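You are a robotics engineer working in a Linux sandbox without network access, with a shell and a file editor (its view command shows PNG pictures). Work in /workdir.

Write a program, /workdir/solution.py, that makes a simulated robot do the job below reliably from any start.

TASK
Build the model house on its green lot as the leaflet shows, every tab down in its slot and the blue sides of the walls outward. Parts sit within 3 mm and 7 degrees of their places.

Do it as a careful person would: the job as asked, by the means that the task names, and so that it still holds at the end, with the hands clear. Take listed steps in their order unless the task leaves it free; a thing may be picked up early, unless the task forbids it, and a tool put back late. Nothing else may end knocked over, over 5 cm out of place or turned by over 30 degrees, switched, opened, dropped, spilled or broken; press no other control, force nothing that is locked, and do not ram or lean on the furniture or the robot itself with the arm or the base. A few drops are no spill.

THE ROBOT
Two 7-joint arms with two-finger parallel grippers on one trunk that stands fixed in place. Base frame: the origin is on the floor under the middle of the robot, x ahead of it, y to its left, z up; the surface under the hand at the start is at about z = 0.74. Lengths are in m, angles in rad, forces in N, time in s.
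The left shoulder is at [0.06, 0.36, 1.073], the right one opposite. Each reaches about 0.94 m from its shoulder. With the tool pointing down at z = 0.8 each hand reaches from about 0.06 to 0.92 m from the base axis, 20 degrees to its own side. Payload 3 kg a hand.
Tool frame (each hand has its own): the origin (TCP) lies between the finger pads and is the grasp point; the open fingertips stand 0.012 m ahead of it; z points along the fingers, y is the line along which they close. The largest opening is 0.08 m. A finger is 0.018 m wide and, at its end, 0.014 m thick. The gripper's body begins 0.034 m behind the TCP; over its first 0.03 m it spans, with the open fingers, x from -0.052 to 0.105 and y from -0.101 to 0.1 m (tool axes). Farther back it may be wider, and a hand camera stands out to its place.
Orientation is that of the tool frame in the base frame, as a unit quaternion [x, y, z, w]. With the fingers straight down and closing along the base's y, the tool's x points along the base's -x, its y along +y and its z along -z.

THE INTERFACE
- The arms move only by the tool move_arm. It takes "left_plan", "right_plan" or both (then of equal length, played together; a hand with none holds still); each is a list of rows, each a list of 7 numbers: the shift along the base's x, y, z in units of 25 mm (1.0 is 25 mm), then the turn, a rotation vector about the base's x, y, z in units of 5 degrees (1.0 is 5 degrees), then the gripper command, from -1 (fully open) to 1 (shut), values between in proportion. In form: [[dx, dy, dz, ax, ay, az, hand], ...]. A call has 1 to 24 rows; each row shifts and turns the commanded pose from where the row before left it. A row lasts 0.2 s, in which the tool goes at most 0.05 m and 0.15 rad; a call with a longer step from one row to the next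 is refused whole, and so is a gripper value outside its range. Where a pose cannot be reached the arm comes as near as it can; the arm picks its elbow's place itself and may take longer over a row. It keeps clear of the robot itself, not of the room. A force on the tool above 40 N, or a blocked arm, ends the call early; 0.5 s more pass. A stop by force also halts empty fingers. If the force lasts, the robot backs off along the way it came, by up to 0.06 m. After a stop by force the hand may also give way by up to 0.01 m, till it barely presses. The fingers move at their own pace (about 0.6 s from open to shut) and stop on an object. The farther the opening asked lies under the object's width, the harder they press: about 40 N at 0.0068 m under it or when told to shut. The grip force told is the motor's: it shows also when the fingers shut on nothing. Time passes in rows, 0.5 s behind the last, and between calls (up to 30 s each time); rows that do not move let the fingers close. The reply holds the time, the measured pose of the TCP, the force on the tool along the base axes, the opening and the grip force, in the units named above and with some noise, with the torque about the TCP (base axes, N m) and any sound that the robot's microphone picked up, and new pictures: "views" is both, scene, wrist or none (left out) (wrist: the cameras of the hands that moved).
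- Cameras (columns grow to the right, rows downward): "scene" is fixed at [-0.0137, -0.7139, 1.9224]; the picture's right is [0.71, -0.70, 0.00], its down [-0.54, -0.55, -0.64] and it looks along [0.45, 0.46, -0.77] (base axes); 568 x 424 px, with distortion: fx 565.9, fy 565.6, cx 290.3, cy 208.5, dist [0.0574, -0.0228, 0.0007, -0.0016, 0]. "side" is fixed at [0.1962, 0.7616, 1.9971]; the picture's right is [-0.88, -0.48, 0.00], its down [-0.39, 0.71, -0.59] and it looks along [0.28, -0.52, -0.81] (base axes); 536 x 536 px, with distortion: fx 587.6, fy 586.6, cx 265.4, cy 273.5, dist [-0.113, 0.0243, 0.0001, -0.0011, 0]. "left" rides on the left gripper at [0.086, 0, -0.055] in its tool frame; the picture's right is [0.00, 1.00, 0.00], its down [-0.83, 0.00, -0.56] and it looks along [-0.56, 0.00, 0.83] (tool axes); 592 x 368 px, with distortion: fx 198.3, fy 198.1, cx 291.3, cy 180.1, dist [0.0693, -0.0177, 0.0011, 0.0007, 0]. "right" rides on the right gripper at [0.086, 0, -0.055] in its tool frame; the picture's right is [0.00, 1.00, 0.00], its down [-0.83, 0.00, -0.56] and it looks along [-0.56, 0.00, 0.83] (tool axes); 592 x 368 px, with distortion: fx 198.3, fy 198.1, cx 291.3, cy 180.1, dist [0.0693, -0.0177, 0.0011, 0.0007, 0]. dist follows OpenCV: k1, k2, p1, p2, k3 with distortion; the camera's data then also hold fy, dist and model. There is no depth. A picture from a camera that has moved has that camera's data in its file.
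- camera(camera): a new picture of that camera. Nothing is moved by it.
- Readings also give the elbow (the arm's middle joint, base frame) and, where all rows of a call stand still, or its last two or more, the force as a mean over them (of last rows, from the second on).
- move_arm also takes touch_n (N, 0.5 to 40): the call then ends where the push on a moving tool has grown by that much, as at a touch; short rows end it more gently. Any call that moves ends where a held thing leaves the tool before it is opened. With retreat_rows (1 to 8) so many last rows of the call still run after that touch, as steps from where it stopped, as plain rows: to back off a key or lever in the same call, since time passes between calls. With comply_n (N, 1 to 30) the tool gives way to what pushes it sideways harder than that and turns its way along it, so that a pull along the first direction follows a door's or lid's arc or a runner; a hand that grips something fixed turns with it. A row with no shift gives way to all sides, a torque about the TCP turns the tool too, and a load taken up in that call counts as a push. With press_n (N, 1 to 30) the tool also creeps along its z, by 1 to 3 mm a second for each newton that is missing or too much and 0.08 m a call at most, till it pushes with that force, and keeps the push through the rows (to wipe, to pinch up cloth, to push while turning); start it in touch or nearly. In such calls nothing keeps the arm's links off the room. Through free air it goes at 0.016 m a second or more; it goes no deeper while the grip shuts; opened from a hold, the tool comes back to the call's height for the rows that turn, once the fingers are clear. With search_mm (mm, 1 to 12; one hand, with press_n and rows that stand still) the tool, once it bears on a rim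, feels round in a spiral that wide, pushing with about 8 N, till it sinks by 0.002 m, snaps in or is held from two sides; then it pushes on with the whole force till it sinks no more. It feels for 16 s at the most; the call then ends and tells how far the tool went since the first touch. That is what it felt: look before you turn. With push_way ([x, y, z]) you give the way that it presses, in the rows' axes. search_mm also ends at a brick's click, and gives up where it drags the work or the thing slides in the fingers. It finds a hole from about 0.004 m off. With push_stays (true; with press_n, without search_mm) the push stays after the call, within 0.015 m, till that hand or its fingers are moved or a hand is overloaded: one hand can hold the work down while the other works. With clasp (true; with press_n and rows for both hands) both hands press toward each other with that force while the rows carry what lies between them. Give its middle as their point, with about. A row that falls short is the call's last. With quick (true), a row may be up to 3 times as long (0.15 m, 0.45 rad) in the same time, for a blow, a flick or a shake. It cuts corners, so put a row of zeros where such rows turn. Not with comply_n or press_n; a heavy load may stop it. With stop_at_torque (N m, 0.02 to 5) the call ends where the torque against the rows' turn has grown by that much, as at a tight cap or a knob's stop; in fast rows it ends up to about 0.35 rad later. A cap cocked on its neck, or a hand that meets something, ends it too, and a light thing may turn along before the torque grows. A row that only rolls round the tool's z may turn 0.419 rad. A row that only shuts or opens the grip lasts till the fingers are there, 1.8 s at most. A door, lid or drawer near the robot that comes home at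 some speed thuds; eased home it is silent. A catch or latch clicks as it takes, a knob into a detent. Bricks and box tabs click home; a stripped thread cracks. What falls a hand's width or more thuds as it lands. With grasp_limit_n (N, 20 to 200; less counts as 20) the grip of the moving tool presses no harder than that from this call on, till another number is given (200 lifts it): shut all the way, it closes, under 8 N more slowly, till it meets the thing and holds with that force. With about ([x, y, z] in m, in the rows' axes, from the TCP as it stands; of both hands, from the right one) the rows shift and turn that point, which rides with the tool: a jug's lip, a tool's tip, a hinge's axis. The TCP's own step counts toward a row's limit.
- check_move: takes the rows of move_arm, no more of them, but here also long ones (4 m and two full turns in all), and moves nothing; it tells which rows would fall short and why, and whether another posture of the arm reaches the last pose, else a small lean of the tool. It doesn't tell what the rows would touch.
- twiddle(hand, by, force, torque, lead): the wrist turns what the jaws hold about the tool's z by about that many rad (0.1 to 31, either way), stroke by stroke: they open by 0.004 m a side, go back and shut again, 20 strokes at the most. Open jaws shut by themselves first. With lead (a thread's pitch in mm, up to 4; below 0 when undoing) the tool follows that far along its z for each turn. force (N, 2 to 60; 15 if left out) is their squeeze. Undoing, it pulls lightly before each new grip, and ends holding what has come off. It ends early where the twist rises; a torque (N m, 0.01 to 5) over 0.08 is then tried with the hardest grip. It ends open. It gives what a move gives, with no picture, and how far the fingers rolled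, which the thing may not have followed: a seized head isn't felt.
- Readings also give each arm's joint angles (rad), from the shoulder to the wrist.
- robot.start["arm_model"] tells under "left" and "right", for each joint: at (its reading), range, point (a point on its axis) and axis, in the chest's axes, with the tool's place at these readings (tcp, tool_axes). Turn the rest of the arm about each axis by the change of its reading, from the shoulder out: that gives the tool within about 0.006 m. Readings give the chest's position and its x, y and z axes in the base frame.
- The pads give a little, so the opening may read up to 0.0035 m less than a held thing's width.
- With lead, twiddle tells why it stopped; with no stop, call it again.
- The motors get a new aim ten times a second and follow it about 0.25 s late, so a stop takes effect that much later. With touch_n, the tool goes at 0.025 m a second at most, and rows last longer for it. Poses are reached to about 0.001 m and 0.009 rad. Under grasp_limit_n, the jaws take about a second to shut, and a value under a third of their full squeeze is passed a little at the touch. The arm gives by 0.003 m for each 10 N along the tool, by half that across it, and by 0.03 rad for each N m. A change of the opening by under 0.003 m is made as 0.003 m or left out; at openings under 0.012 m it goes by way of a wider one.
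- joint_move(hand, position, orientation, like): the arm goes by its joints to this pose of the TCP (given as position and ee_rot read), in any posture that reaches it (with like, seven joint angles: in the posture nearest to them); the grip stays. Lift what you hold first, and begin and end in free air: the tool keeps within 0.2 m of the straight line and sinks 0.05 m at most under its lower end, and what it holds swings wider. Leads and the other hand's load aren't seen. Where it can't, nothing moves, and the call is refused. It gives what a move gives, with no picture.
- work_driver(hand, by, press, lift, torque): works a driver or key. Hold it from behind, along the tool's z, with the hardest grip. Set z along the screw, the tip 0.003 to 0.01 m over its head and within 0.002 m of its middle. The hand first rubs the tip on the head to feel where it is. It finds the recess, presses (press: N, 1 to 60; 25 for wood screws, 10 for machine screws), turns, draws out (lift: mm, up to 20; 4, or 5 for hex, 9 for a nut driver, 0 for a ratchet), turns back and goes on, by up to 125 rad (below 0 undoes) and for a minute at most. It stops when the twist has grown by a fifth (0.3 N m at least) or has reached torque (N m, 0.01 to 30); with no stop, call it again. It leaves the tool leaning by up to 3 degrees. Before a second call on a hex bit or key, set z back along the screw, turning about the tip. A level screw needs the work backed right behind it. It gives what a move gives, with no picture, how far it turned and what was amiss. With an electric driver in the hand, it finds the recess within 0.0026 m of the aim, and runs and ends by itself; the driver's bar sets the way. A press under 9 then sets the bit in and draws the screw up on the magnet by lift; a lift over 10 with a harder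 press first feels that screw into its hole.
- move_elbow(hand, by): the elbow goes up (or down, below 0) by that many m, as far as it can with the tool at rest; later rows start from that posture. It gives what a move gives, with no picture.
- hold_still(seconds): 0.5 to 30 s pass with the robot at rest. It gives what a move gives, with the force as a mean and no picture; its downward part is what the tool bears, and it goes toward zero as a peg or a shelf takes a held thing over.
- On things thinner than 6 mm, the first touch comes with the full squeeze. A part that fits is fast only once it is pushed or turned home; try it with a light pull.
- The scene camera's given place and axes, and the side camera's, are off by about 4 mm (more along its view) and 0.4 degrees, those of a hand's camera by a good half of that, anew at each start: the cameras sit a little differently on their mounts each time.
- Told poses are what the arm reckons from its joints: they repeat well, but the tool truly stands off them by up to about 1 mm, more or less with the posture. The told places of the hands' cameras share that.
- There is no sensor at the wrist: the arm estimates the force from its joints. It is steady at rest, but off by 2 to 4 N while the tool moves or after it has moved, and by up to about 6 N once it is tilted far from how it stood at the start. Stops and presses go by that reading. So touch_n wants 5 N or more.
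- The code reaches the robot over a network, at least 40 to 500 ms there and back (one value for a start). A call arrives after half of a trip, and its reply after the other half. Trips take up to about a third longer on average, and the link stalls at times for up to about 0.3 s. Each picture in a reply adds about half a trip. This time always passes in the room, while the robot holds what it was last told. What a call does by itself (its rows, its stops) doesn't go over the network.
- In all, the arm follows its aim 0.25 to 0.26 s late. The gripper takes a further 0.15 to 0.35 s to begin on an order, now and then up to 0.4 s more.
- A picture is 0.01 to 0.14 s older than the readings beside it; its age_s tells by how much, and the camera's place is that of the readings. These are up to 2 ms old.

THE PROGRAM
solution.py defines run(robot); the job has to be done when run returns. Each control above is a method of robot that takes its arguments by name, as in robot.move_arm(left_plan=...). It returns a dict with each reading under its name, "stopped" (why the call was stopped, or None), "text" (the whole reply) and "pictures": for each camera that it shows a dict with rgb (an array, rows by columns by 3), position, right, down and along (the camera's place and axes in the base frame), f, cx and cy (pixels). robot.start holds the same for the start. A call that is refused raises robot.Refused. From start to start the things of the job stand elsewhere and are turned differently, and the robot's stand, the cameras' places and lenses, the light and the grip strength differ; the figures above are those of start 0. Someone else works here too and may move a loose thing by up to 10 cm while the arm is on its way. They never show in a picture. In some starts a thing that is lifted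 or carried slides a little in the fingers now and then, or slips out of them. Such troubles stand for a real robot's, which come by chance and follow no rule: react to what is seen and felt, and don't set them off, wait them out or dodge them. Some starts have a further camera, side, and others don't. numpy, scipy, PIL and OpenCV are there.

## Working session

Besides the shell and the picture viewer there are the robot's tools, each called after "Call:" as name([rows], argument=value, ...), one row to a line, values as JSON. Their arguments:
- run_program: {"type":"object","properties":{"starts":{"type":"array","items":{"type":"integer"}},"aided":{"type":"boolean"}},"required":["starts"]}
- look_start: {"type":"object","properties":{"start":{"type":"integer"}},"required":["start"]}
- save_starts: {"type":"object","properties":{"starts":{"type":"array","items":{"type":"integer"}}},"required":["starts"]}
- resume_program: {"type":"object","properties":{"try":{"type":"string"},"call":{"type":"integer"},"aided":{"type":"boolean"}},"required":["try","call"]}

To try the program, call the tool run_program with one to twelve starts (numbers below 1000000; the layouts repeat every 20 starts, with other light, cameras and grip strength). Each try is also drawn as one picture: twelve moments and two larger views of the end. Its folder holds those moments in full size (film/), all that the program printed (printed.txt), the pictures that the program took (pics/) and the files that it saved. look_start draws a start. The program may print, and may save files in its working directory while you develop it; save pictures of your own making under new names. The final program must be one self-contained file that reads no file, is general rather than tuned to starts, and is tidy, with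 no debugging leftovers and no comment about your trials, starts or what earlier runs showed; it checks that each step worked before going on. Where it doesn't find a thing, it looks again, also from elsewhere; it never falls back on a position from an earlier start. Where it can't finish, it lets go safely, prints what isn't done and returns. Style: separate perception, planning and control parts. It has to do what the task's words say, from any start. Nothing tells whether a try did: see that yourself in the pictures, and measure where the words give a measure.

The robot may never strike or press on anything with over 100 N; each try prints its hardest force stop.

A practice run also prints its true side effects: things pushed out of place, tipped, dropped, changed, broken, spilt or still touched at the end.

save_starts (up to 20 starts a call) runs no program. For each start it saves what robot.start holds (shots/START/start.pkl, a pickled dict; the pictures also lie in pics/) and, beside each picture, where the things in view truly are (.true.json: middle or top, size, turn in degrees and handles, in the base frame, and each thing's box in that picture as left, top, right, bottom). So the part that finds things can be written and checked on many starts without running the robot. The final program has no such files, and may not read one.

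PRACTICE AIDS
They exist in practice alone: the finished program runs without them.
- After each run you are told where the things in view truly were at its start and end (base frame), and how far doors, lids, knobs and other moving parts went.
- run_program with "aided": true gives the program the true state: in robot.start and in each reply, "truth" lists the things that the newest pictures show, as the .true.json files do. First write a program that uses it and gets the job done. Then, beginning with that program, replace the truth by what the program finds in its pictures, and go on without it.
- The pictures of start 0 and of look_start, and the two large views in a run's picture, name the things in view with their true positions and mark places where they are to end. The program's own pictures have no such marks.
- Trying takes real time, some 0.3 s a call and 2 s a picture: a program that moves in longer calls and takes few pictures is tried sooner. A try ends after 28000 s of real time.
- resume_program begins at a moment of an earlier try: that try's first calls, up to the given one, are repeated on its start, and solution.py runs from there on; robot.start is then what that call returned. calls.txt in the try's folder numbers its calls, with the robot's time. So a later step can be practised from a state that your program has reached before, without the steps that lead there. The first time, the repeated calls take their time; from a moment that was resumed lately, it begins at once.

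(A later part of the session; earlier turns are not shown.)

Call:
run_program(starts=[280,281,282,283,284,285,286,287,288,289], aided=false)

```text
start 280: the program ran to its end; ended at 1125 s after 493 calls; force stops 0; side effects: none; picture: runs/042_start280/film.png
truly, at the start (base frame, m): model lot middle [0.566, 0.073, 0.751], turned 12.0 degrees; notched hall wall middle [0.737, 0.303, 0.778], turned 21.0 degrees; cross wall middle [0.724, 0.335, 0.778], turned 21.0 degrees; cross wall middle [0.712, 0.366, 0.778], turned 21.0 degrees; window wall middle [0.7, 0.398, 0.779], turned 21.0 degrees; door wall middle [0.687, 0.43, 0.779], turned 21.0 degrees; gable wall middle [0.675, 0.461, 0.793], turned 21.0 degrees; gable wall middle [0.663, 0.493, 0.793], turned 21.0 degrees; picket fence middle [0.65, 0.525, 0.764], turned 21.0 degrees; model chimney middle [0.565, -0.16, 0.804], turned -90.0 degrees; model porch middle [0.75, -0.354, 0.766], turned 148.0 degrees; model cypress middle [0.515, -0.456, 0.753], turned -166.0 degrees; model cypress middle [0.651, -0.486, 0.753], turned 153.0 degrees; model cherry tree middle [0.412, -0.135, 0.774], turned -26.0 degrees; model yard sign middle [0.711, -0.412, 0.768], turned 180.0 degrees; model roof middle [0.731, -0.217, 0.764], turned 6.0 degrees
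truly, at the end (base frame, m): model lot middle [0.566, 0.073, 0.751], turned 12.0 degrees; notched hall wall middle [0.55, 0.1, 0.783], turned 12.0 degrees; cross wall middle [0.519, 0.094, 0.783], turned -78.0 degrees; cross wall middle [0.581, 0.107, 0.783], turned -78.0 degrees; window wall middle [0.54, 0.151, 0.785], turned -168.0 degrees; door wall middle [0.561, 0.05, 0.785], turned 12.0 degrees; gable wall middle [0.465, 0.083, 0.798], turned -78.0 degrees; gable wall middle [0.635, 0.118, 0.798], turned 101.0 degrees; picket fence middle [0.613, -0.009, 0.769], turned 12.0 degrees; model chimney middle [0.648, 0.12, 0.809], turned -168.0 degrees; model porch middle [0.529, 0.027, 0.78], turned -169.0 degrees; model cypress middle [0.436, 0.069, 0.801], turned 112.0 degrees; model cypress middle [0.426, 0.116, 0.801], turned 128.0 degrees; model cherry tree middle [0.695, 0.039, 0.787], turned 41.0 degrees; model yard sign middle [0.472, -0.019, 0.781], turned 12.0 degrees; model roof middle [0.55, 0.101, 0.836], turned 12.0 degrees
the house is built

start 281: the program ran to its end; ended at 1177 s after 522 calls; force stops 0; side effects: none; picture: runs/042_start281/film.png
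truly, at the start (base frame, m): model lot middle [0.676, 0.004, 0.751], turned -81.0 degrees; notched hall wall middle [0.612, 0.215, 0.778], turned -6.0 degrees; cross wall middle [0.615, 0.249, 0.778], turned -6.0 degrees; cross wall middle [0.619, 0.283, 0.778], turned -6.0 degrees; window wall middle [0.622, 0.316, 0.779], turned -6.0 degrees; door wall middle [0.626, 0.35, 0.779], turned -6.0 degrees; gable wall middle [0.629, 0.384, 0.793], turned -6.0 degrees; gable wall middle [0.633, 0.418, 0.793], turned -6.0 degrees; picket fence middle [0.636, 0.452, 0.764], turned -6.0 degrees; model chimney middle [0.588, -0.212, 0.804], turned -94.0 degrees; model porch middle [0.792, -0.51, 0.766], turned -103.0 degrees; model cypress middle [0.468, -0.096, 0.753], turned -25.0 degrees; model cypress middle [0.654, -0.282, 0.753], turned 121.0 degrees; model cherry tree middle [0.471, -0.261, 0.774], turned -151.0 degrees; model yard sign middle [0.49, -0.453, 0.768], turned -26.0 degrees; model roof middle [0.765, -0.298, 0.764], turned -106.0 degrees
truly, at the end (base frame, m): model lot middle [0.676, 0.004, 0.751], turned -81.0 degrees; notched hall wall middle [0.705, 0.019, 0.783], turned -81.0 degrees; cross wall middle [0.699, 0.05, 0.783], turned 9.0 degrees; cross wall middle [0.71, -0.013, 0.783], turned -171.0 degrees; window wall middle [0.756, 0.027, 0.785], turned 99.0 degrees; door wall middle [0.653, 0.01, 0.785], turned -81.0 degrees; gable wall middle [0.69, 0.105, 0.798], turned -171.0 degrees; gable wall middle [0.719, -0.067, 0.798], turned 10.0 degrees; picket fence middle [0.592, -0.04, 0.769], turned -81.0 degrees; model chimney middle [0.721, -0.081, 0.809], turned -81.0 degrees; model porch middle [0.632, 0.042, 0.78], turned -81.0 degrees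; model cypress middle [0.677, 0.134, 0.801], turned 36.0 degrees; model cypress middle [0.725, 0.142, 0.801], turned -141.0 degrees; model cherry tree middle [0.637, -0.124, 0.787], turned -157.0 degrees; model yard sign middle [0.587, 0.102, 0.781], turned -81.0 degrees; model roof middle [0.704, 0.019, 0.836], turned -81.0 degrees
setback: the cypress or the lot has shifted
the house is built

start 282: the program ran to its end; ended at 1278 s after 577 calls; force stops 0; side effects: none; picture: runs/042_start282/film.png
truly, at the start (base frame, m): model lot middle [0.674, 0.111, 0.751], turned 162.0 degrees; notched hall wall middle [0.687, 0.354, 0.778], turned -8.0 degrees; cross wall middle [0.692, 0.388, 0.778], turned -8.0 degrees; cross wall middle [0.696, 0.421, 0.778], turned -8.0 degrees; window wall middle [0.701, 0.455, 0.779], turned -8.0 degrees; door wall middle [0.706, 0.489, 0.779], turned -8.0 degrees; gable wall middle [0.711, 0.522, 0.793], turned -8.0 degrees; gable wall middle [0.715, 0.556, 0.793], turned -8.0 degrees; picket fence middle [0.72, 0.59, 0.764], turned -8.0 degrees; model chimney middle [0.615, -0.11, 0.804], turned -90.0 degrees; model porch middle [0.538, -0.411, 0.766], turned 90.0 degrees; model cypress middle [0.693, -0.156, 0.756], turned -93.0 degrees; model cypress middle [0.545, -0.308, 0.754], turned -112.0 degrees; model cherry tree middle [0.517, -0.18, 0.774], turned 148.0 degrees; model yard sign middle [0.726, -0.385, 0.768], turned 56.0 degrees; model roof middle [0.775, -0.214, 0.764], turned -86.0 degrees
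truly, at the end (base frame, m): model lot middle [0.674, 0.111, 0.751], turned 162.0 degrees; notched hall wall middle [0.675, 0.079, 0.783], turned -18.0 degrees; cross wall middle [0.705, 0.069, 0.783], turned -108.0 degrees; cross wall middle [0.644, 0.089, 0.783], turned -108.0 degrees; window wall middle [0.659, 0.029, 0.785], turned -18.0 degrees; door wall middle [0.691, 0.129, 0.785], turned 162.0 degrees; gable wall middle [0.757, 0.052, 0.798], turned 72.0 degrees; gable wall middle [0.592, 0.106, 0.798], turned -108.0 degrees; picket fence middle [0.673, 0.205, 0.769], turned 162.0 degrees; model chimney middle [0.579, 0.11, 0.809], turned -17.0 degrees; model porch middle [0.729, 0.133, 0.78], turned 162.0 degrees; model cypress middle [0.775, 0.005, 0.801], turned 58.0 degrees; model cypress middle [0.79, 0.051, 0.801], turned 30.0 degrees; model cherry tree middle [0.579, 0.205, 0.787], turned 157.0 degrees; model yard sign middle [0.802, 0.145, 0.781], turned 163.0 degrees; model roof middle [0.674, 0.079, 0.836], turned 162.0 degrees
setback: the porch has to be taken anew
setback: the sign has to be taken anew
the house is built

start 283: the program ran to its end; ended at 1097 s after 501 calls; force stops 0; side effects: none; picture: runs/042_start283/film.png
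truly, at the start (base frame, m): model lot middle [0.558, 0.047, 0.751], turned 152.0 degrees; notched hall wall middle [0.72, 0.277, 0.778], turned 18.0 degrees; cross wall middle [0.709, 0.309, 0.778], turned 18.0 degrees; cross wall middle [0.699, 0.341, 0.778], turned 18.0 degrees; window wall middle [0.688, 0.374, 0.779], turned 18.0 degrees; door wall middle [0.677, 0.406, 0.779], turned 18.0 degrees; gable wall middle [0.667, 0.438, 0.793], turned 18.0 degrees; gable wall middle [0.656, 0.471, 0.793], turned 18.0 degrees; picket fence middle [0.645, 0.503, 0.764], turned 18.0 degrees; model chimney middle [0.665, -0.16, 0.804], turned -90.0 degrees; model porch middle [0.79, -0.086, 0.766], turned -15.0 degrees; model cypress middle [0.606, -0.343, 0.753], turned 28.0 degrees; model cypress middle [0.585, -0.278, 0.753], turned -100.0 degrees; model cherry tree middle [0.549, -0.164, 0.774], turned 122.0 degrees; model yard sign middle [0.789, -0.139, 0.768], turned 111.0 degrees; model roof middle [0.837, -0.311, 0.764], turned 88.0 degrees
truly, at the end (base frame, m): model lot middle [0.558, 0.047, 0.751], turned 152.0 degrees; notched hall wall middle [0.553, 0.016, 0.783], turned -28.0 degrees; cross wall middle [0.581, 0.0, 0.783], turned -118.0 degrees; cross wall middle [0.525, 0.031, 0.783], turned -118.0 degrees; window wall middle [0.528, -0.03, 0.785], turned -28.0 degrees; door wall middle [0.577, 0.061, 0.785], turned 152.0 degrees; gable wall middle [0.629, -0.025, 0.798], turned 62.0 degrees; gable wall middle [0.477, 0.057, 0.798], turned -118.0 degrees; picket fence middle [0.574, 0.14, 0.769], turned 151.0 degrees; model chimney middle [0.464, 0.064, 0.809], turned 151.0 degrees; model porch middle [0.616, 0.059, 0.78], turned -29.0 degrees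; model cypress middle [0.638, -0.076, 0.801], turned -23.0 degrees; model cypress middle [0.66, -0.033, 0.801], turned -127.0 degrees; model cherry tree middle [0.481, 0.157, 0.787], turned 132.0 degrees; model yard sign middle [0.69, 0.058, 0.781], turned 151.0 degrees; model roof middle [0.553, 0.016, 0.836], turned 152.0 degrees
the house is built

start 284: the program ran to its end; ended at 1149 s after 530 calls; force stops 0; side effects: none; picture: runs/042_start284/film.png
truly, at the start (base frame, m): model lot middle [0.622, 0.037, 0.751], turned -176.0 degrees; notched hall wall middle [0.547, 0.268, 0.778], turned 8.0 degrees; cross wall middle [0.542, 0.301, 0.778], turned 8.0 degrees; cross wall middle [0.538, 0.335, 0.778], turned 8.0 degrees; window wall middle [0.533, 0.369, 0.779], turned 8.0 degrees; door wall middle [0.528, 0.402, 0.779], turned 8.0 degrees; gable wall middle [0.523, 0.436, 0.793], turned 8.0 degrees; gable wall middle [0.518, 0.47, 0.793], turned 8.0 degrees; picket fence middle [0.514, 0.503, 0.764], turned 8.0 degrees; model chimney middle [0.574, -0.145, 0.804], turned -89.0 degrees; model porch middle [0.757, -0.114, 0.766], turned 163.0 degrees; model cypress middle [0.617, -0.508, 0.753], turned 136.0 degrees; model cypress middle [0.479, -0.253, 0.753], turned 75.0 degrees; model cherry tree middle [0.396, -0.487, 0.774], turned 61.0 degrees; model yard sign middle [0.402, -0.372, 0.768], turned 39.0 degrees; model roof middle [0.778, -0.3, 0.764], turned 76.0 degrees
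truly, at the end (base frame, m): model lot middle [0.622, 0.037, 0.751], turned -176.0 degrees; notched hall wall middle [0.635, 0.008, 0.783], turned 4.0 degrees; cross wall middle [0.666, 0.01, 0.783], turned -86.0 degrees; cross wall middle [0.602, 0.006, 0.783], turned -86.0 degrees; window wall middle [0.638, -0.044, 0.785], turned 4.0 degrees; door wall middle [0.631, 0.06, 0.785], turned -176.0 degrees; gable wall middle [0.721, 0.014, 0.798], turned 94.0 degrees; gable wall middle [0.547, 0.002, 0.798], turned -86.0 degrees; picket fence middle [0.586, 0.125, 0.769], turned -176.0 degrees; model chimney middle [0.534, 0.001, 0.809], turned -176.0 degrees; model porch middle [0.665, 0.078, 0.78], turned -176.0 degrees; model cypress middle [0.755, -0.024, 0.801], turned 104.0 degrees; model cypress middle [0.752, 0.024, 0.801], turned 105.0 degrees; model cherry tree middle [0.499, 0.089, 0.787], turned -174.0 degrees; model yard sign middle [0.728, 0.117, 0.781], turned -176.0 degrees; model roof middle [0.634, 0.008, 0.836], turned -176.0 degrees
setback: the gable slipped out of the fingers
the house is built

start 285: the program ran to its end; ended at 1257 s after 555 calls; force stops 0; side effects: none; picture: runs/042_start285/film.png
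truly, at the start (base frame, m): model lot middle [0.683, 0.022, 0.751], turned 169.0 degrees; notched hall wall middle [0.771, 0.275, 0.778], turned 3.0 degrees; cross wall middle [0.769, 0.308, 0.778], turned 3.0 degrees; cross wall middle [0.767, 0.342, 0.778], turned 3.0 degrees; window wall middle [0.766, 0.376, 0.779], turned 3.0 degrees; door wall middle [0.764, 0.41, 0.779], turned 3.0 degrees; gable wall middle [0.762, 0.444, 0.793], turned 3.0 degrees; gable wall middle [0.76, 0.478, 0.793], turned 3.0 degrees; picket fence middle [0.759, 0.512, 0.764], turned 3.0 degrees; model chimney middle [0.639, -0.156, 0.804], turned -86.0 degrees; model porch middle [0.572, -0.348, 0.766], turned -27.0 degrees; model cypress middle [0.585, -0.431, 0.754], turned -70.0 degrees; model cypress middle [0.598, -0.284, 0.753], turned -12.0 degrees; model cherry tree middle [0.825, -0.455, 0.774], turned 72.0 degrees; model yard sign middle [0.662, -0.5, 0.768], turned 58.0 degrees; model roof middle [0.852, -0.28, 0.764], turned -161.0 degrees
truly, at the end (base frame, m): model lot middle [0.683, 0.022, 0.751], turned 169.0 degrees; notched hall wall middle [0.687, -0.01, 0.783], turned -11.0 degrees; cross wall middle [0.719, -0.016, 0.783], turned -101.0 degrees; cross wall middle [0.656, -0.004, 0.783], turned -101.0 degrees; window wall middle [0.677, -0.061, 0.785], turned -11.0 degrees; door wall middle [0.697, 0.041, 0.785], turned 169.0 degrees; gable wall middle [0.772, -0.027, 0.798], turned 79.0 degrees; gable wall middle [0.602, 0.007, 0.798], turned -101.0 degrees; picket fence middle [0.671, 0.116, 0.769], turned 169.0 degrees; model chimney middle [0.589, 0.01, 0.809], turned 169.0 degrees; model porch middle [0.735, 0.05, 0.78], turned -11.0 degrees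; model cypress middle [0.805, -0.025, 0.801], turned 92.0 degrees; model cypress middle [0.795, -0.072, 0.801], turned 52.0 degrees; model cherry tree middle [0.577, 0.104, 0.787], turned 122.0 degrees; model yard sign middle [0.806, 0.071, 0.781], turned 169.0 degrees; model roof middle [0.687, -0.01, 0.836], turned 169.0 degrees
setback: the cherry tree is not seen where it was
setback: the sign has to be taken anew
the house is built

start 286: the program ran to its end; ended at 1107 s after 524 calls; force stops 0; side effects: none; picture: runs/042_start286/film.png
truly, at the start (base frame, m): model lot middle [0.69, -0.1, 0.751], turned -90.0 degrees; notched hall wall middle [0.641, 0.108, 0.778], turned -11.0 degrees; cross wall middle [0.648, 0.141, 0.778], turned -11.0 degrees; cross wall middle [0.654, 0.175, 0.778], turned -11.0 degrees; window wall middle [0.661, 0.208, 0.779], turned -11.0 degrees; door wall middle [0.667, 0.241, 0.779], turned -11.0 degrees; gable wall middle [0.674, 0.275, 0.793], turned -11.0 degrees; gable wall middle [0.68, 0.308, 0.793], turned -11.0 degrees; picket fence middle [0.687, 0.341, 0.764], turned -11.0 degrees; model chimney middle [0.615, -0.31, 0.804], turned -90.0 degrees; model porch middle [0.49, -0.487, 0.766], turned 144.0 degrees; model cypress middle [0.849, -0.196, 0.753], turned 63.0 degrees; model cypress middle [0.549, -0.323, 0.753], turned 0.0 degrees; model cherry tree middle [0.514, -0.607, 0.774], turned -94.0 degrees; model yard sign middle [0.654, -0.45, 0.768], turned 90.0 degrees; model roof middle [0.78, -0.432, 0.764], turned -110.0 degrees
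truly, at the end (base frame, m): model lot middle [0.69, -0.1, 0.751], turned -90.0 degrees; notched hall wall middle [0.72, -0.09, 0.783], turned -90.0 degrees; cross wall middle [0.72, -0.058, 0.783], turned -180.0 degrees; cross wall middle [0.72, -0.122, 0.783], turned -180.0 degrees; window wall middle [0.772, -0.09, 0.785], turned 90.0 degrees; door wall middle [0.668, -0.09, 0.785], turned -90.0 degrees; gable wall middle [0.72, -0.003, 0.798], turned -180.0 degrees; gable wall middle [0.72, -0.177, 0.798], turned 0.0 degrees; picket fence middle [0.6, -0.13, 0.769], turned -90.0 degrees; model chimney middle [0.72, -0.191, 0.809], turned -90.0 degrees; model porch middle [0.652, -0.055, 0.78], turned 90.0 degrees; model cypress middle [0.712, 0.028, 0.801], turned 162.0 degrees; model cypress middle [0.76, 0.028, 0.801], turned -117.0 degrees; model cherry tree middle [0.63, -0.22, 0.787], turned -68.0 degrees; model yard sign middle [0.618, 0.011, 0.781], turned -90.0 degrees; model roof middle [0.72, -0.091, 0.836], turned -90.0 degrees
setback: the gable or the lot has shifted
the house is built

start 287: the program ran to its end; ended at 1161 s after 528 calls; force stops 0; side effects: none; picture: runs/042_start287/film.png
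truly, at the start (base frame, m): model lot middle [0.624, 0.121, 0.751], turned -177.0 degrees; notched hall wall middle [0.605, 0.316, 0.778], turned -18.0 degrees; cross wall middle [0.616, 0.349, 0.778], turned -18.0 degrees; cross wall middle [0.626, 0.381, 0.778], turned -18.0 degrees; window wall middle [0.637, 0.413, 0.779], turned -18.0 degrees; door wall middle [0.647, 0.446, 0.779], turned -18.0 degrees; gable wall middle [0.658, 0.478, 0.793], turned -18.0 degrees; gable wall middle [0.668, 0.51, 0.793], turned -18.0 degrees; picket fence middle [0.679, 0.543, 0.764], turned -18.0 degrees; model chimney middle [0.615, -0.11, 0.804], turned -90.0 degrees; model porch middle [0.585, -0.047, 0.766], turned 82.0 degrees; model cypress middle [0.736, -0.376, 0.753], turned -127.0 degrees; model cypress middle [0.676, -0.061, 0.753], turned 157.0 degrees; model cherry tree middle [0.649, -0.493, 0.774], turned 55.0 degrees; model yard sign middle [0.515, -0.203, 0.768], turned -157.0 degrees; model roof middle [0.757, -0.215, 0.764], turned -112.0 degrees
truly, at the end (base frame, m): model lot middle [0.624, 0.121, 0.751], turned -177.0 degrees; notched hall wall middle [0.636, 0.092, 0.783], turned 3.0 degrees; cross wall middle [0.668, 0.093, 0.783], turned -87.0 degrees; cross wall middle [0.603, 0.09, 0.783], turned -87.0 degrees; window wall middle [0.638, 0.04, 0.785], turned 3.0 degrees; door wall middle [0.633, 0.144, 0.785], turned -177.0 degrees; gable wall middle [0.722, 0.096, 0.798], turned 93.0 degrees; gable wall middle [0.549, 0.088, 0.798], turned -87.0 degrees; picket fence middle [0.589, 0.21, 0.769], turned -177.0 degrees; model chimney middle [0.535, 0.087, 0.809], turned 3.0 degrees; model porch middle [0.667, 0.161, 0.78], turned 3.0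 degrees; model cypress middle [0.753, 0.106, 0.801], turned -151.0 degrees; model cypress middle [0.755, 0.058, 0.801], turned 103.0 degrees; model cherry tree middle [0.502, 0.176, 0.787], turned 36.0 degrees; model yard sign middle [0.731, 0.199, 0.781], turned -177.0 degrees; model roof middle [0.636, 0.092, 0.836], turned -177.0 degrees
setback: the hall wall slipped out of the fingers
the house is built

start 288: the program ran to its end; ended at 1287 s after 586 calls; force stops 0; side effects: none; picture: runs/042_start288/film.png
truly, at the start (base frame, m): model lot middle [0.692, -0.043, 0.751], turned -93.0 degrees; notched hall wall middle [0.691, 0.176, 0.778], turned 8.0 degrees; cross wall middle [0.686, 0.21, 0.778], turned 8.0 degrees; cross wall middle [0.681, 0.243, 0.778], turned 8.0 degrees; window wall middle [0.676, 0.277, 0.779], turned 8.0 degrees; door wall middle [0.671, 0.311, 0.779], turned 8.0 degrees; gable wall middle [0.666, 0.344, 0.793], turned 8.0 degrees; gable wall middle [0.661, 0.378, 0.793], turned 8.0 degrees; picket fence middle [0.656, 0.411, 0.764], turned 8.0 degrees; model chimney middle [0.686, -0.243, 0.804], turned -90.0 degrees; model porch middle [0.558, -0.27, 0.766], turned -105.0 degrees; model cypress middle [0.911, -0.27, 0.754], turned 106.0 degrees; model cypress middle [0.541, -0.096, 0.753], turned -128.0 degrees; model cherry tree middle [0.539, -0.506, 0.774], turned 174.0 degrees; model yard sign middle [0.528, -0.364, 0.768], turned 83.0 degrees; model roof middle [0.818, -0.344, 0.764], turned -85.0 degrees
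truly, at the end (base frame, m): model lot middle [0.692, -0.043, 0.751], turned -93.0 degrees; notched hall wall middle [0.722, -0.034, 0.783], turned -93.0 degrees; cross wall middle [0.724, -0.002, 0.783], turned 177.0 degrees; cross wall middle [0.721, -0.066, 0.783], turned 178.0 degrees; window wall middle [0.774, -0.037, 0.785], turned 87.0 degrees; door wall middle [0.67, -0.032, 0.785], turned -93.0 degrees; gable wall middle [0.726, 0.053, 0.798], turned 177.0 degrees; gable wall middle [0.719, -0.121, 0.798], turned -3.0 degrees; picket fence middle [0.601, -0.069, 0.769], turned -93.0 degrees; model chimney middle [0.718, -0.135, 0.809], turned -92.0 degrees; model porch middle [0.656, 0.004, 0.78], turned -93.0 degrees; model cypress middle [0.768, 0.082, 0.801], turned -8.0 degrees; model cypress middle [0.72, 0.084, 0.801], turned -7.0 degrees; model cherry tree middle [0.627, -0.16, 0.787], turned -123.0 degrees; model yard sign middle [0.625, 0.072, 0.781], turned -93.0 degrees; model roof middle [0.722, -0.035, 0.836], turned -92.0 degrees
setback: the window wall or the lot has shifted
setback: the gable or the lot has shifted
the house is built

start 289: the program ran to its end; ended at 1156 s after 512 calls; force stops 0; side effects: none; picture: runs/042_start289/film.png
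truly, at the start (base frame, m): model lot middle [0.656, -0.012, 0.751], turned 176.0 degrees; notched hall wall middle [0.826, 0.194, 0.778], turned 11.0 degrees; cross wall middle [0.819, 0.227, 0.778], turned 11.0 degrees; cross wall middle [0.813, 0.261, 0.778], turned 11.0 degrees; window wall middle [0.806, 0.294, 0.779], turned 11.0 degrees; door wall middle [0.8, 0.328, 0.779], turned 11.0 degrees; gable wall middle [0.793, 0.361, 0.793], turned 11.0 degrees; gable wall middle [0.787, 0.394, 0.793], turned 11.0 degrees; picket fence middle [0.78, 0.428, 0.764], turned 11.0 degrees; model chimney middle [0.675, -0.279, 0.804], turned -91.0 degrees; model porch middle [0.786, -0.287, 0.766], turned -46.0 degrees; model cypress middle [0.667, -0.592, 0.753], turned -129.0 degrees; model cypress middle [0.632, -0.232, 0.753], turned -27.0 degrees; model cherry tree middle [0.761, -0.218, 0.774], turned 17.0 degrees; model yard sign middle [0.514, -0.527, 0.768], turned -83.0 degrees; model roof middle [0.863, -0.419, 0.764], turned 169.0 degrees
truly, at the end (base frame, m): model lot middle [0.656, -0.012, 0.751], turned 176.0 degrees; notched hall wall middle [0.664, -0.043, 0.783], turned 176.0 degrees; cross wall middle [0.696, -0.045, 0.783], turned -94.0 degrees; cross wall middle [0.632, -0.041, 0.783], turned -94.0 degrees; window wall middle [0.661, -0.095, 0.785], turned -4.0 degrees; door wall middle [0.668, 0.009, 0.785], turned 176.0 degrees; gable wall middle [0.751, -0.048, 0.798], turned 86.0 degrees; gable wall middle [0.577, -0.038, 0.798], turned -94.0 degrees; picket fence middle [0.632, 0.079, 0.769], turned 176.0 degrees; model chimney middle [0.564, -0.037, 0.809], turned 176.0 degrees; model porch middle [0.704, 0.023, 0.78], turned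 -3.0 degrees; model cypress middle [0.783, -0.042, 0.801], turned -39.0 degrees; model cypress middle [0.779, -0.091, 0.801], turned -52.0 degrees; model cherry tree middle [0.54, 0.055, 0.787], turned 113.0 degrees; model yard sign middle [0.771, 0.053, 0.781], turned 176.0 degrees; model roof middle [0.665, -0.043, 0.836], turned 177.0 degrees
the house is built
```

```bash
cd /workdir/dev; cat expand.py; sed -n 1,60p ends.py
```

```text
import sys
for line in open(sys.argv[1]):
    head,*it=line.strip().split('|'); tag,x,y,a=head.split()
    print(tag+': lot middle [%s, %s, .751], turned %s deg; '%(x,y,a)+'; '.join('%s middle [%s, %s, %s], turned %s deg'%tuple(i.split()) for i in it))
"""ends.py FILE: measures pasted 'truly, at the end' lines against the places on the lot"""
import re,sys,numpy as np
import sol
Z=dict(hall=.783,cross=.783,window=.785,door=.785,gable=.798,fence=.769,chimney=.809,porch=.780,cypress=.801,cherry=.787,sign=.781,roof=.836)
for line in open(sys.argv[1]):
    tag,rest=line.split(':',1)
    it=[(n.strip(),np.array(eval(p)),float(a)) for n,p,a in re.findall(r'([a-z ]+) middle (\[[^\]]*\]), turned (\S+) deg',rest)]
    lot=next(i for i in it if 'lot' in i[0]); L=sol.flat_pose(*lot[1][:2],0,np.radians(lot[2]))
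    rows=[];miss=[]
    for kind,at,_ in sol.LEAFLET_STEPS:
        key=kind.name.split()[0]; want=sol.apply(L@at,kind.body.middle); yaw=np.degrees(np.arctan2((L@at)[1,0],(L@at)[0,0]))
        c=[i for i in it if key in i[0] and np.linalg.norm(i[1][:2]-want[:2])<.02]
        if not c: miss.append(key); continue
        n,p,a=c[0]; per=360/len(kind.twins)
        rows.append((np.linalg.norm(p[:2]-want[:2])*1e3,abs(p[2]-Z[key])*1e3,0 if kind.is_round else abs((a-yaw+per/2)%per-per/2),key))
    w=[max(rows,key=lambda r:r[k]) for k in range(3)]
    print(tag,'parts',len(rows),'aside %.1f (%s)'%(w[0][0],w[0][3]),'height %.0f'%w[1][1],'turn %.0f'%w[2][2],'unlisted',miss)
```

View /workdir/runs/042_start284/film.png

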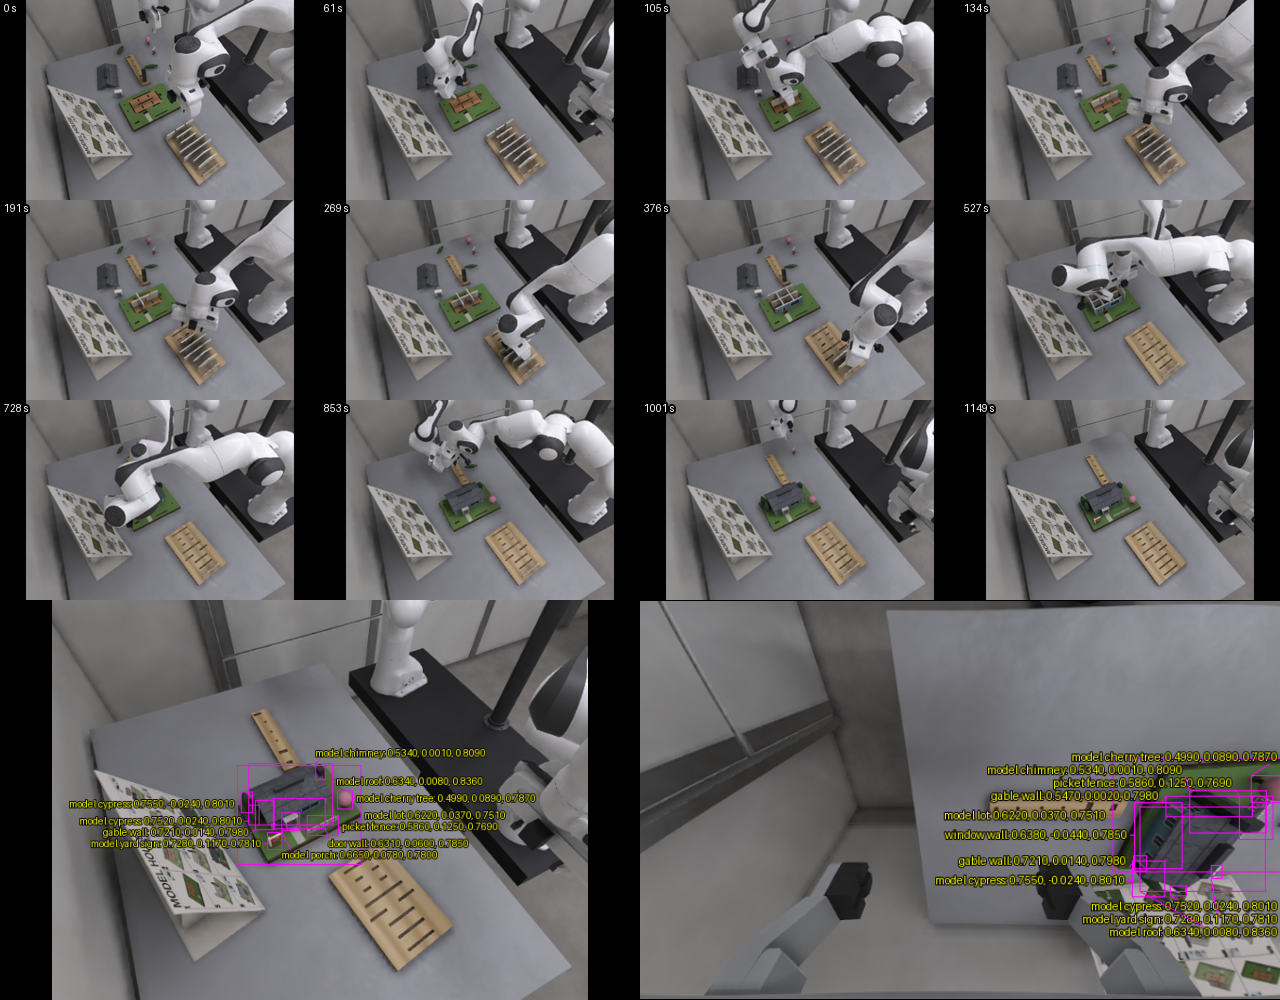

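```bash
cd /workdir/dev; cat > /tmp/c42.txt <<'E'
280 .566 .073 12|hall .55 .1 .783 12|cross .519 .094 .783 -78|cross .581 .107 .783 -78|window .54 .151 .785 -168|door .561 .05 .785 12|gable .465 .083 .798 -78|gable .635 .118 .798 101|fence .613 -.009 .769 12|chimney .648 .12 .809 -168|porch .529 .027 .78 -169|cypress .436 .069 .801 112|cypress .426 .116 .801 128|cherry .695 .039 .787 41|sign .472 -.019 .781 12|roof .55 .101 .836 12
281 .676 .004 -81|hall .705 .019 .783 -81|cross .699 .05 .783 9|cross .71 -.013 .783 -171|window .756 .027 .785 99|door .653 .01 .785 -81|gable .69 .105 .798 -171|gable .719 -.067 .798 10|fence .592 -.04 .769 -81|chimney .721 -.081 .809 -81|porch .632 .042 .78 -81|cypress .677 .134 .801 36|cypress .725 .142 .801 -141|cherry .637 -.124 .787 -157|sign .587 .102 .781 -81|roof .704 .019 .836 -81
282 .674 .111 162|hall .675 .079 .783 -18|cross .705 .069 .783 -108|cross .644 .089 .783 -108|window .659 .029 .785 -18|door .691 .129 .785 162|gable .757 .052 .798 72|gable .592 .106 .798 -108|fence .673 .205 .769 162|chimney .579 .11 .809 -17|porch .729 .133 .78 162|cypress .775 .005 .801 58|cypress .79 .051 .801 30|cherry .579 .205 .787 157|sign .802 .145 .781 163|roof .674 .079 .836 162
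283 .558 .047 152|hall .553 .016 .783 -28|cross .581 0 .783 -118|cross .525 .031 .783 -118|window .528 -.03 .785 -28|door .577 .061 .785 152|gable .629 -.025 .798 62|gable .477 .057 .798 -118|fence .574 .14 .769 151|chimney .464 .064 .809 151|porch .616 .059 .78 -29|cypress .638 -.076 .801 -23|cypress .66 -.033 .801 -127|cherry .481 .157 .787 132|sign .69 .058 .781 151|roof .553 .016 .836 152
284 .622 .037 -176|hall .635 .008 .783 4|cross .666 .01 .783 -86|cross .602 .006 .783 -86|window .638 -.044 .785 4|door .631 .06 .785 -176|gable .721 .014 .798 94|gable .547 .002 .798 -86|fence .586 .125 .769 -176|chimney .534 .001 .809 -176|porch .665 .078 .78 -176|cypress .755 -.024 .801 104|cypress .752 .024 .801 105|cherry .499 .089 .787 -174|sign .728 .117 .781 -176|roof .634 .008 .836 -176
285 .683 .022 169|hall .687 -.01 .783 -11|cross .719 -.016 .783 -101|cross .656 -.004 .783 -101|window .677 -.061 .785 -11|door .697 .041 .785 169|gable .772 -.027 .798 79|gable .602 .007 .798 -101|fence .671 .116 .769 169|chimney .589 .01 .809 169|porch .735 .05 .78 -11|cypress .805 -.025 .801 92|cypress .795 -.072 .801 52|cherry .577 .104 .787 122|sign .806 .071 .781 169|roof .687 -.01 .836 169
286 .69 -.1 -90|hall .72 -.09 .783 -90|cross .72 -.058 .783 -180|cross .72 -.122 .783 -180|window .772 -.09 .785 90|door .668 -.09 .785 -90|gable .72 -.003 .798 -180|gable .72 -.177 .798 0|fence .6 -.13 .769 -90|chimney .72 -.191 .809 -90|porch .652 -.055 .78 90|cypress .712 .028 .801 162|cypress .76 .028 .801 -117|cherry .63 -.22 .787 -68|sign .618 .011 .781 -90|roof .72 -.091 .836 -90
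287 .624 .121 -177|hall .636 .092 .783 3|cross .668 .093 .783 -87|cross .603 .09 .783 -87|window .638 .04 .785 3|door .633 .144 .785 -177|gable .722 .096 .798 93|gable .549 .088 .798 -87|fence .589 .21 .769 -177|chimney .535 .087 .809 3|porch .667 .161 .78 3|cypress .753 .106 .801 -151|cypress .755 .058 .801 103|cherry .502 .176 .787 36|sign .731 .199 .781 -177|roof .636 .092 .836 -177
288 .692 -.043 -93|hall .722 -.034 .783 -93|cross .724 -.002 .783 177|cross .721 -.066 .783 178|window .774 -.037 .785 87|door .67 -.032 .785 -93|gable .726 .053 .798 177|gable .719 -.121 .798 -3|fence .601 -.069 .769 -93|chimney .718 -.135 .809 -92|porch .656 .004 .78 -93|cypress .768 .082 .801 -8|cypress .72 .084 .801 -7|cherry .627 -.16 .787 -123|sign .625 .072 .781 -93|roof .722 -.035 .836 -92
289 .656 -.012 176|hall .664 -.043 .783 176|cross .696 -.045 .783 -94|cross .632 -.041 .783 -94|window .661 -.095 .785 -4|door .668 .009 .785 176|gable .751 -.048 .798 86|gable .577 -.038 .798 -94|fence .632 .079 .769 176|chimney .564 -.037 .809 176|porch .704 .023 .78 -3|cypress .783 -.042 .801 -39|cypress .779 -.091 .801 -52|cherry .54 .055 .787 113|sign .771 .053 .781 176|roof .665 -.043 .836 177
E
python expand.py /tmp/c42.txt > /tmp/e42.txt; python ends.py /tmp/e42.txt; cd ..; for d in runs/042_*; do echo $d; cat $d/printed.txt; done; md5sum solution.py /tmp/solution_042.py; grep -nE "open\(|pickle|truth|debug|TODO|start ?[0-9]|imwrite|\.save\(" solution.py | head; grep -nE "^import|^from" solution.py
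```

```text
280 parts 15 aside 1.6 (sign) height 0 turn 1 unlisted []
281 parts 15 aside 1.5 (cherry) height 0 turn 1 unlisted []
282 parts 15 aside 1.2 (window) height 0 turn 1 unlisted []
283 parts 15 aside 1.1 (gable) height 0 turn 1 unlisted []
284 parts 15 aside 1.0 (cherry) height 0 turn 0 unlisted []
285 parts 15 aside 1.2 (gable) height 0 turn 0 unlisted []
286 parts 15 aside 1.0 (roof) height 0 turn 0 unlisted []
287 parts 15 aside 1.7 (cherry) height 0 turn 0 unlisted []
288 parts 15 aside 1.3 (gable) height 0 turn 1 unlisted []
289 parts 15 aside 1.5 (sign) height 0 turn 1 unlisted []
runs/042_start280
the house is built
runs/042_start281
setback: the cypress or the lot has shifted
the house is built
runs/042_start282
setback: the porch has to be taken anew
setback: the sign has to be taken anew
the house is built
runs/042_start283
the house is built
runs/042_start284
setback: the gable slipped out of the fingers
the house is built
runs/042_start285
setback: the cherry tree is not seen where it was
setback: the sign has to be taken anew
the house is built
runs/042_start286
setback: the gable or the lot has shifted
the house is built
runs/042_start287
setback: the hall wall slipped out of the fingers
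the house is built
runs/042_start288
setback: the window wall or the lot has shifted
setback: the gable or the lot has shifted
the house is built
runs/042_start289
the house is built
819442300413c110c454dec4afd3aa42  solution.py
819442300413c110c454dec4afd3aa42  /tmp/solution_042.py
6:import itertools
7:from functools import cached_property, lru_cache
8:from types import SimpleNamespace
10:import cv2
11:import numpy as np
12:from scipy.spatial import ConvexHull
13:from scipy.spatial.transform import Rotation
```

```bash
cd /workdir; python - <<'E'
from PIL import Image,ImageDraw
import glob
W=Image.new('RGB',(5*380,2*330))
for k,d in enumerate(sorted(glob.glob('runs/042_*'))):
    im=Image.open(d+'/film.png').convert('RGB').crop((160,400,1120,600)) if 0 else None
    f=sorted(glob.glob(d+'/film/*'))
    if k==0: print(f)
    im=Image.open([x for x in f if x.endswith(('png','jpg'))][11]).convert('RGB'); w,h=im.size
    im=im.crop((int(w*.15),int(h*.18),int(w*.85),int(h*.85))).resize((380,330)); ImageDraw.Draw(im).text((4,4),d[-3:],fill='yellow'); W.paste(im,(k%5*380,k//5*330))
W.save('dev/v/ends42.png')
E
```

```text
['runs/042_start280/film/00_0s.png', 'runs/042_start280/film/01_59s.png', 'runs/042_start280/film/02_87s.png', 'runs/042_start280/film/03_134s.png', 'runs/042_start280/film/04_198s.png', 'runs/042_start280/film/05_280s.png', 'runs/042_start280/film/06_354s.png', 'runs/042_start280/film/07_494s.png', 'runs/042_start280/film/08_679s.png', 'runs/042_start280/film/09_892s.png', 'runs/042_start280/film/10_994s.png', 'runs/042_start280/film/11_1125s.png']Traceback (most recent call last):
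  File "<stdin>", line 10, in <module>
    fp = builtins.open(filename, "w+b")
FileNotFoundError: [Errno 2] No such file or directory: 'dev/v/ends42.png'
```

```bash
cd /workdir; python - <<'E'
from PIL import Image,ImageDraw
import glob
W=Image.new('RGB',(5*380,2*330))
for k,d in enumerate(sorted(glob.glob('runs/042_*'))):
    im=Image.open(sorted(glob.glob(d+'/film/*.png'))[11]).convert('RGB'); w,h=im.size
    im=im.crop((int(w*.15),int(h*.18),int(w*.85),int(h*.85))).resize((380,330)); ImageDraw.Draw(im).text((4,4),d[-3:],fill='yellow'); W.paste(im,(k%5*380,k//5*330))
W.save('/tmp/ends42.png')
E
```

```text
(no output)
```

View /tmp/ends42.png

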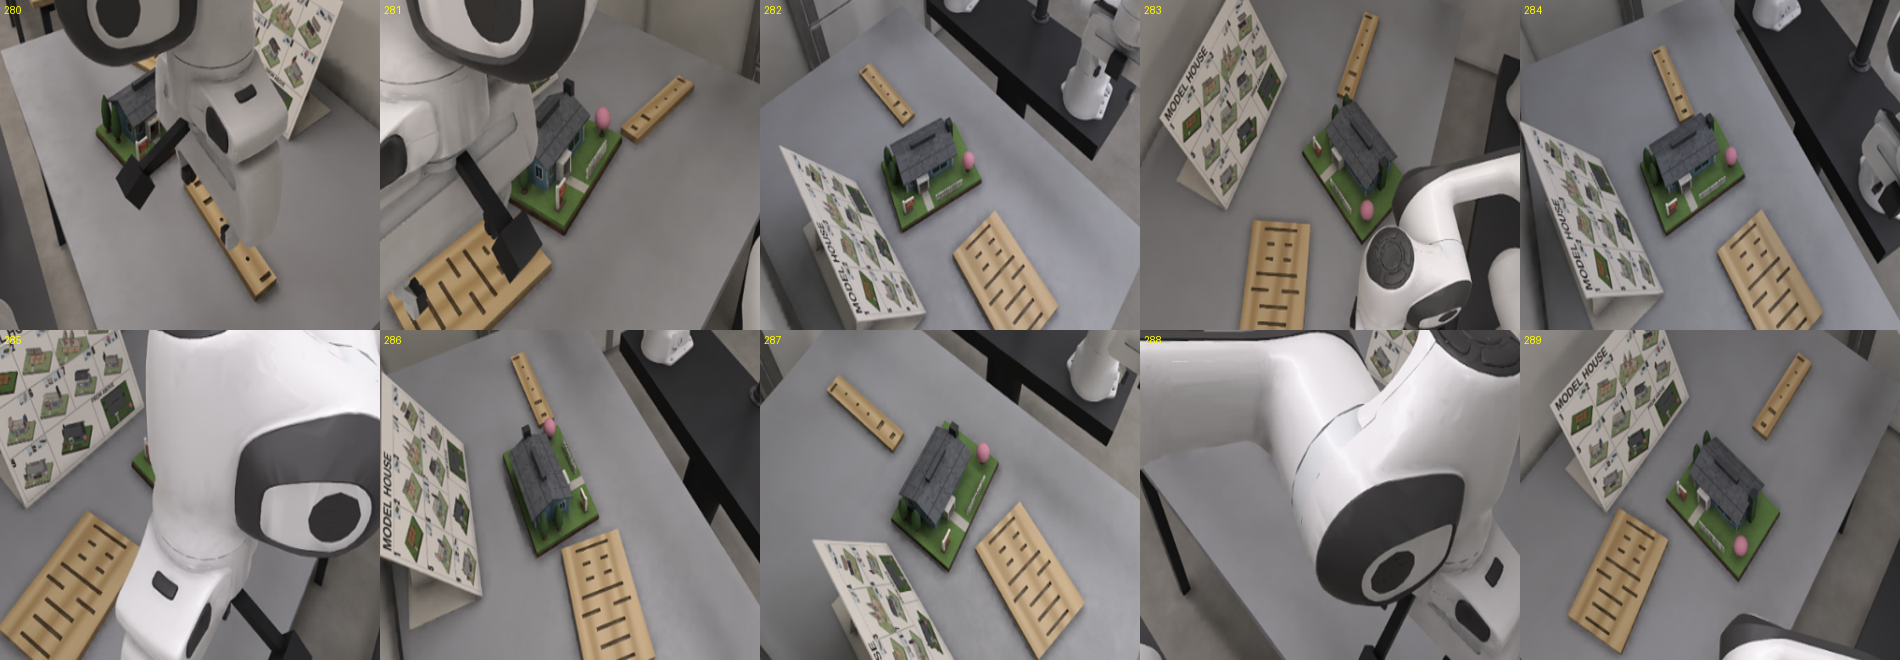

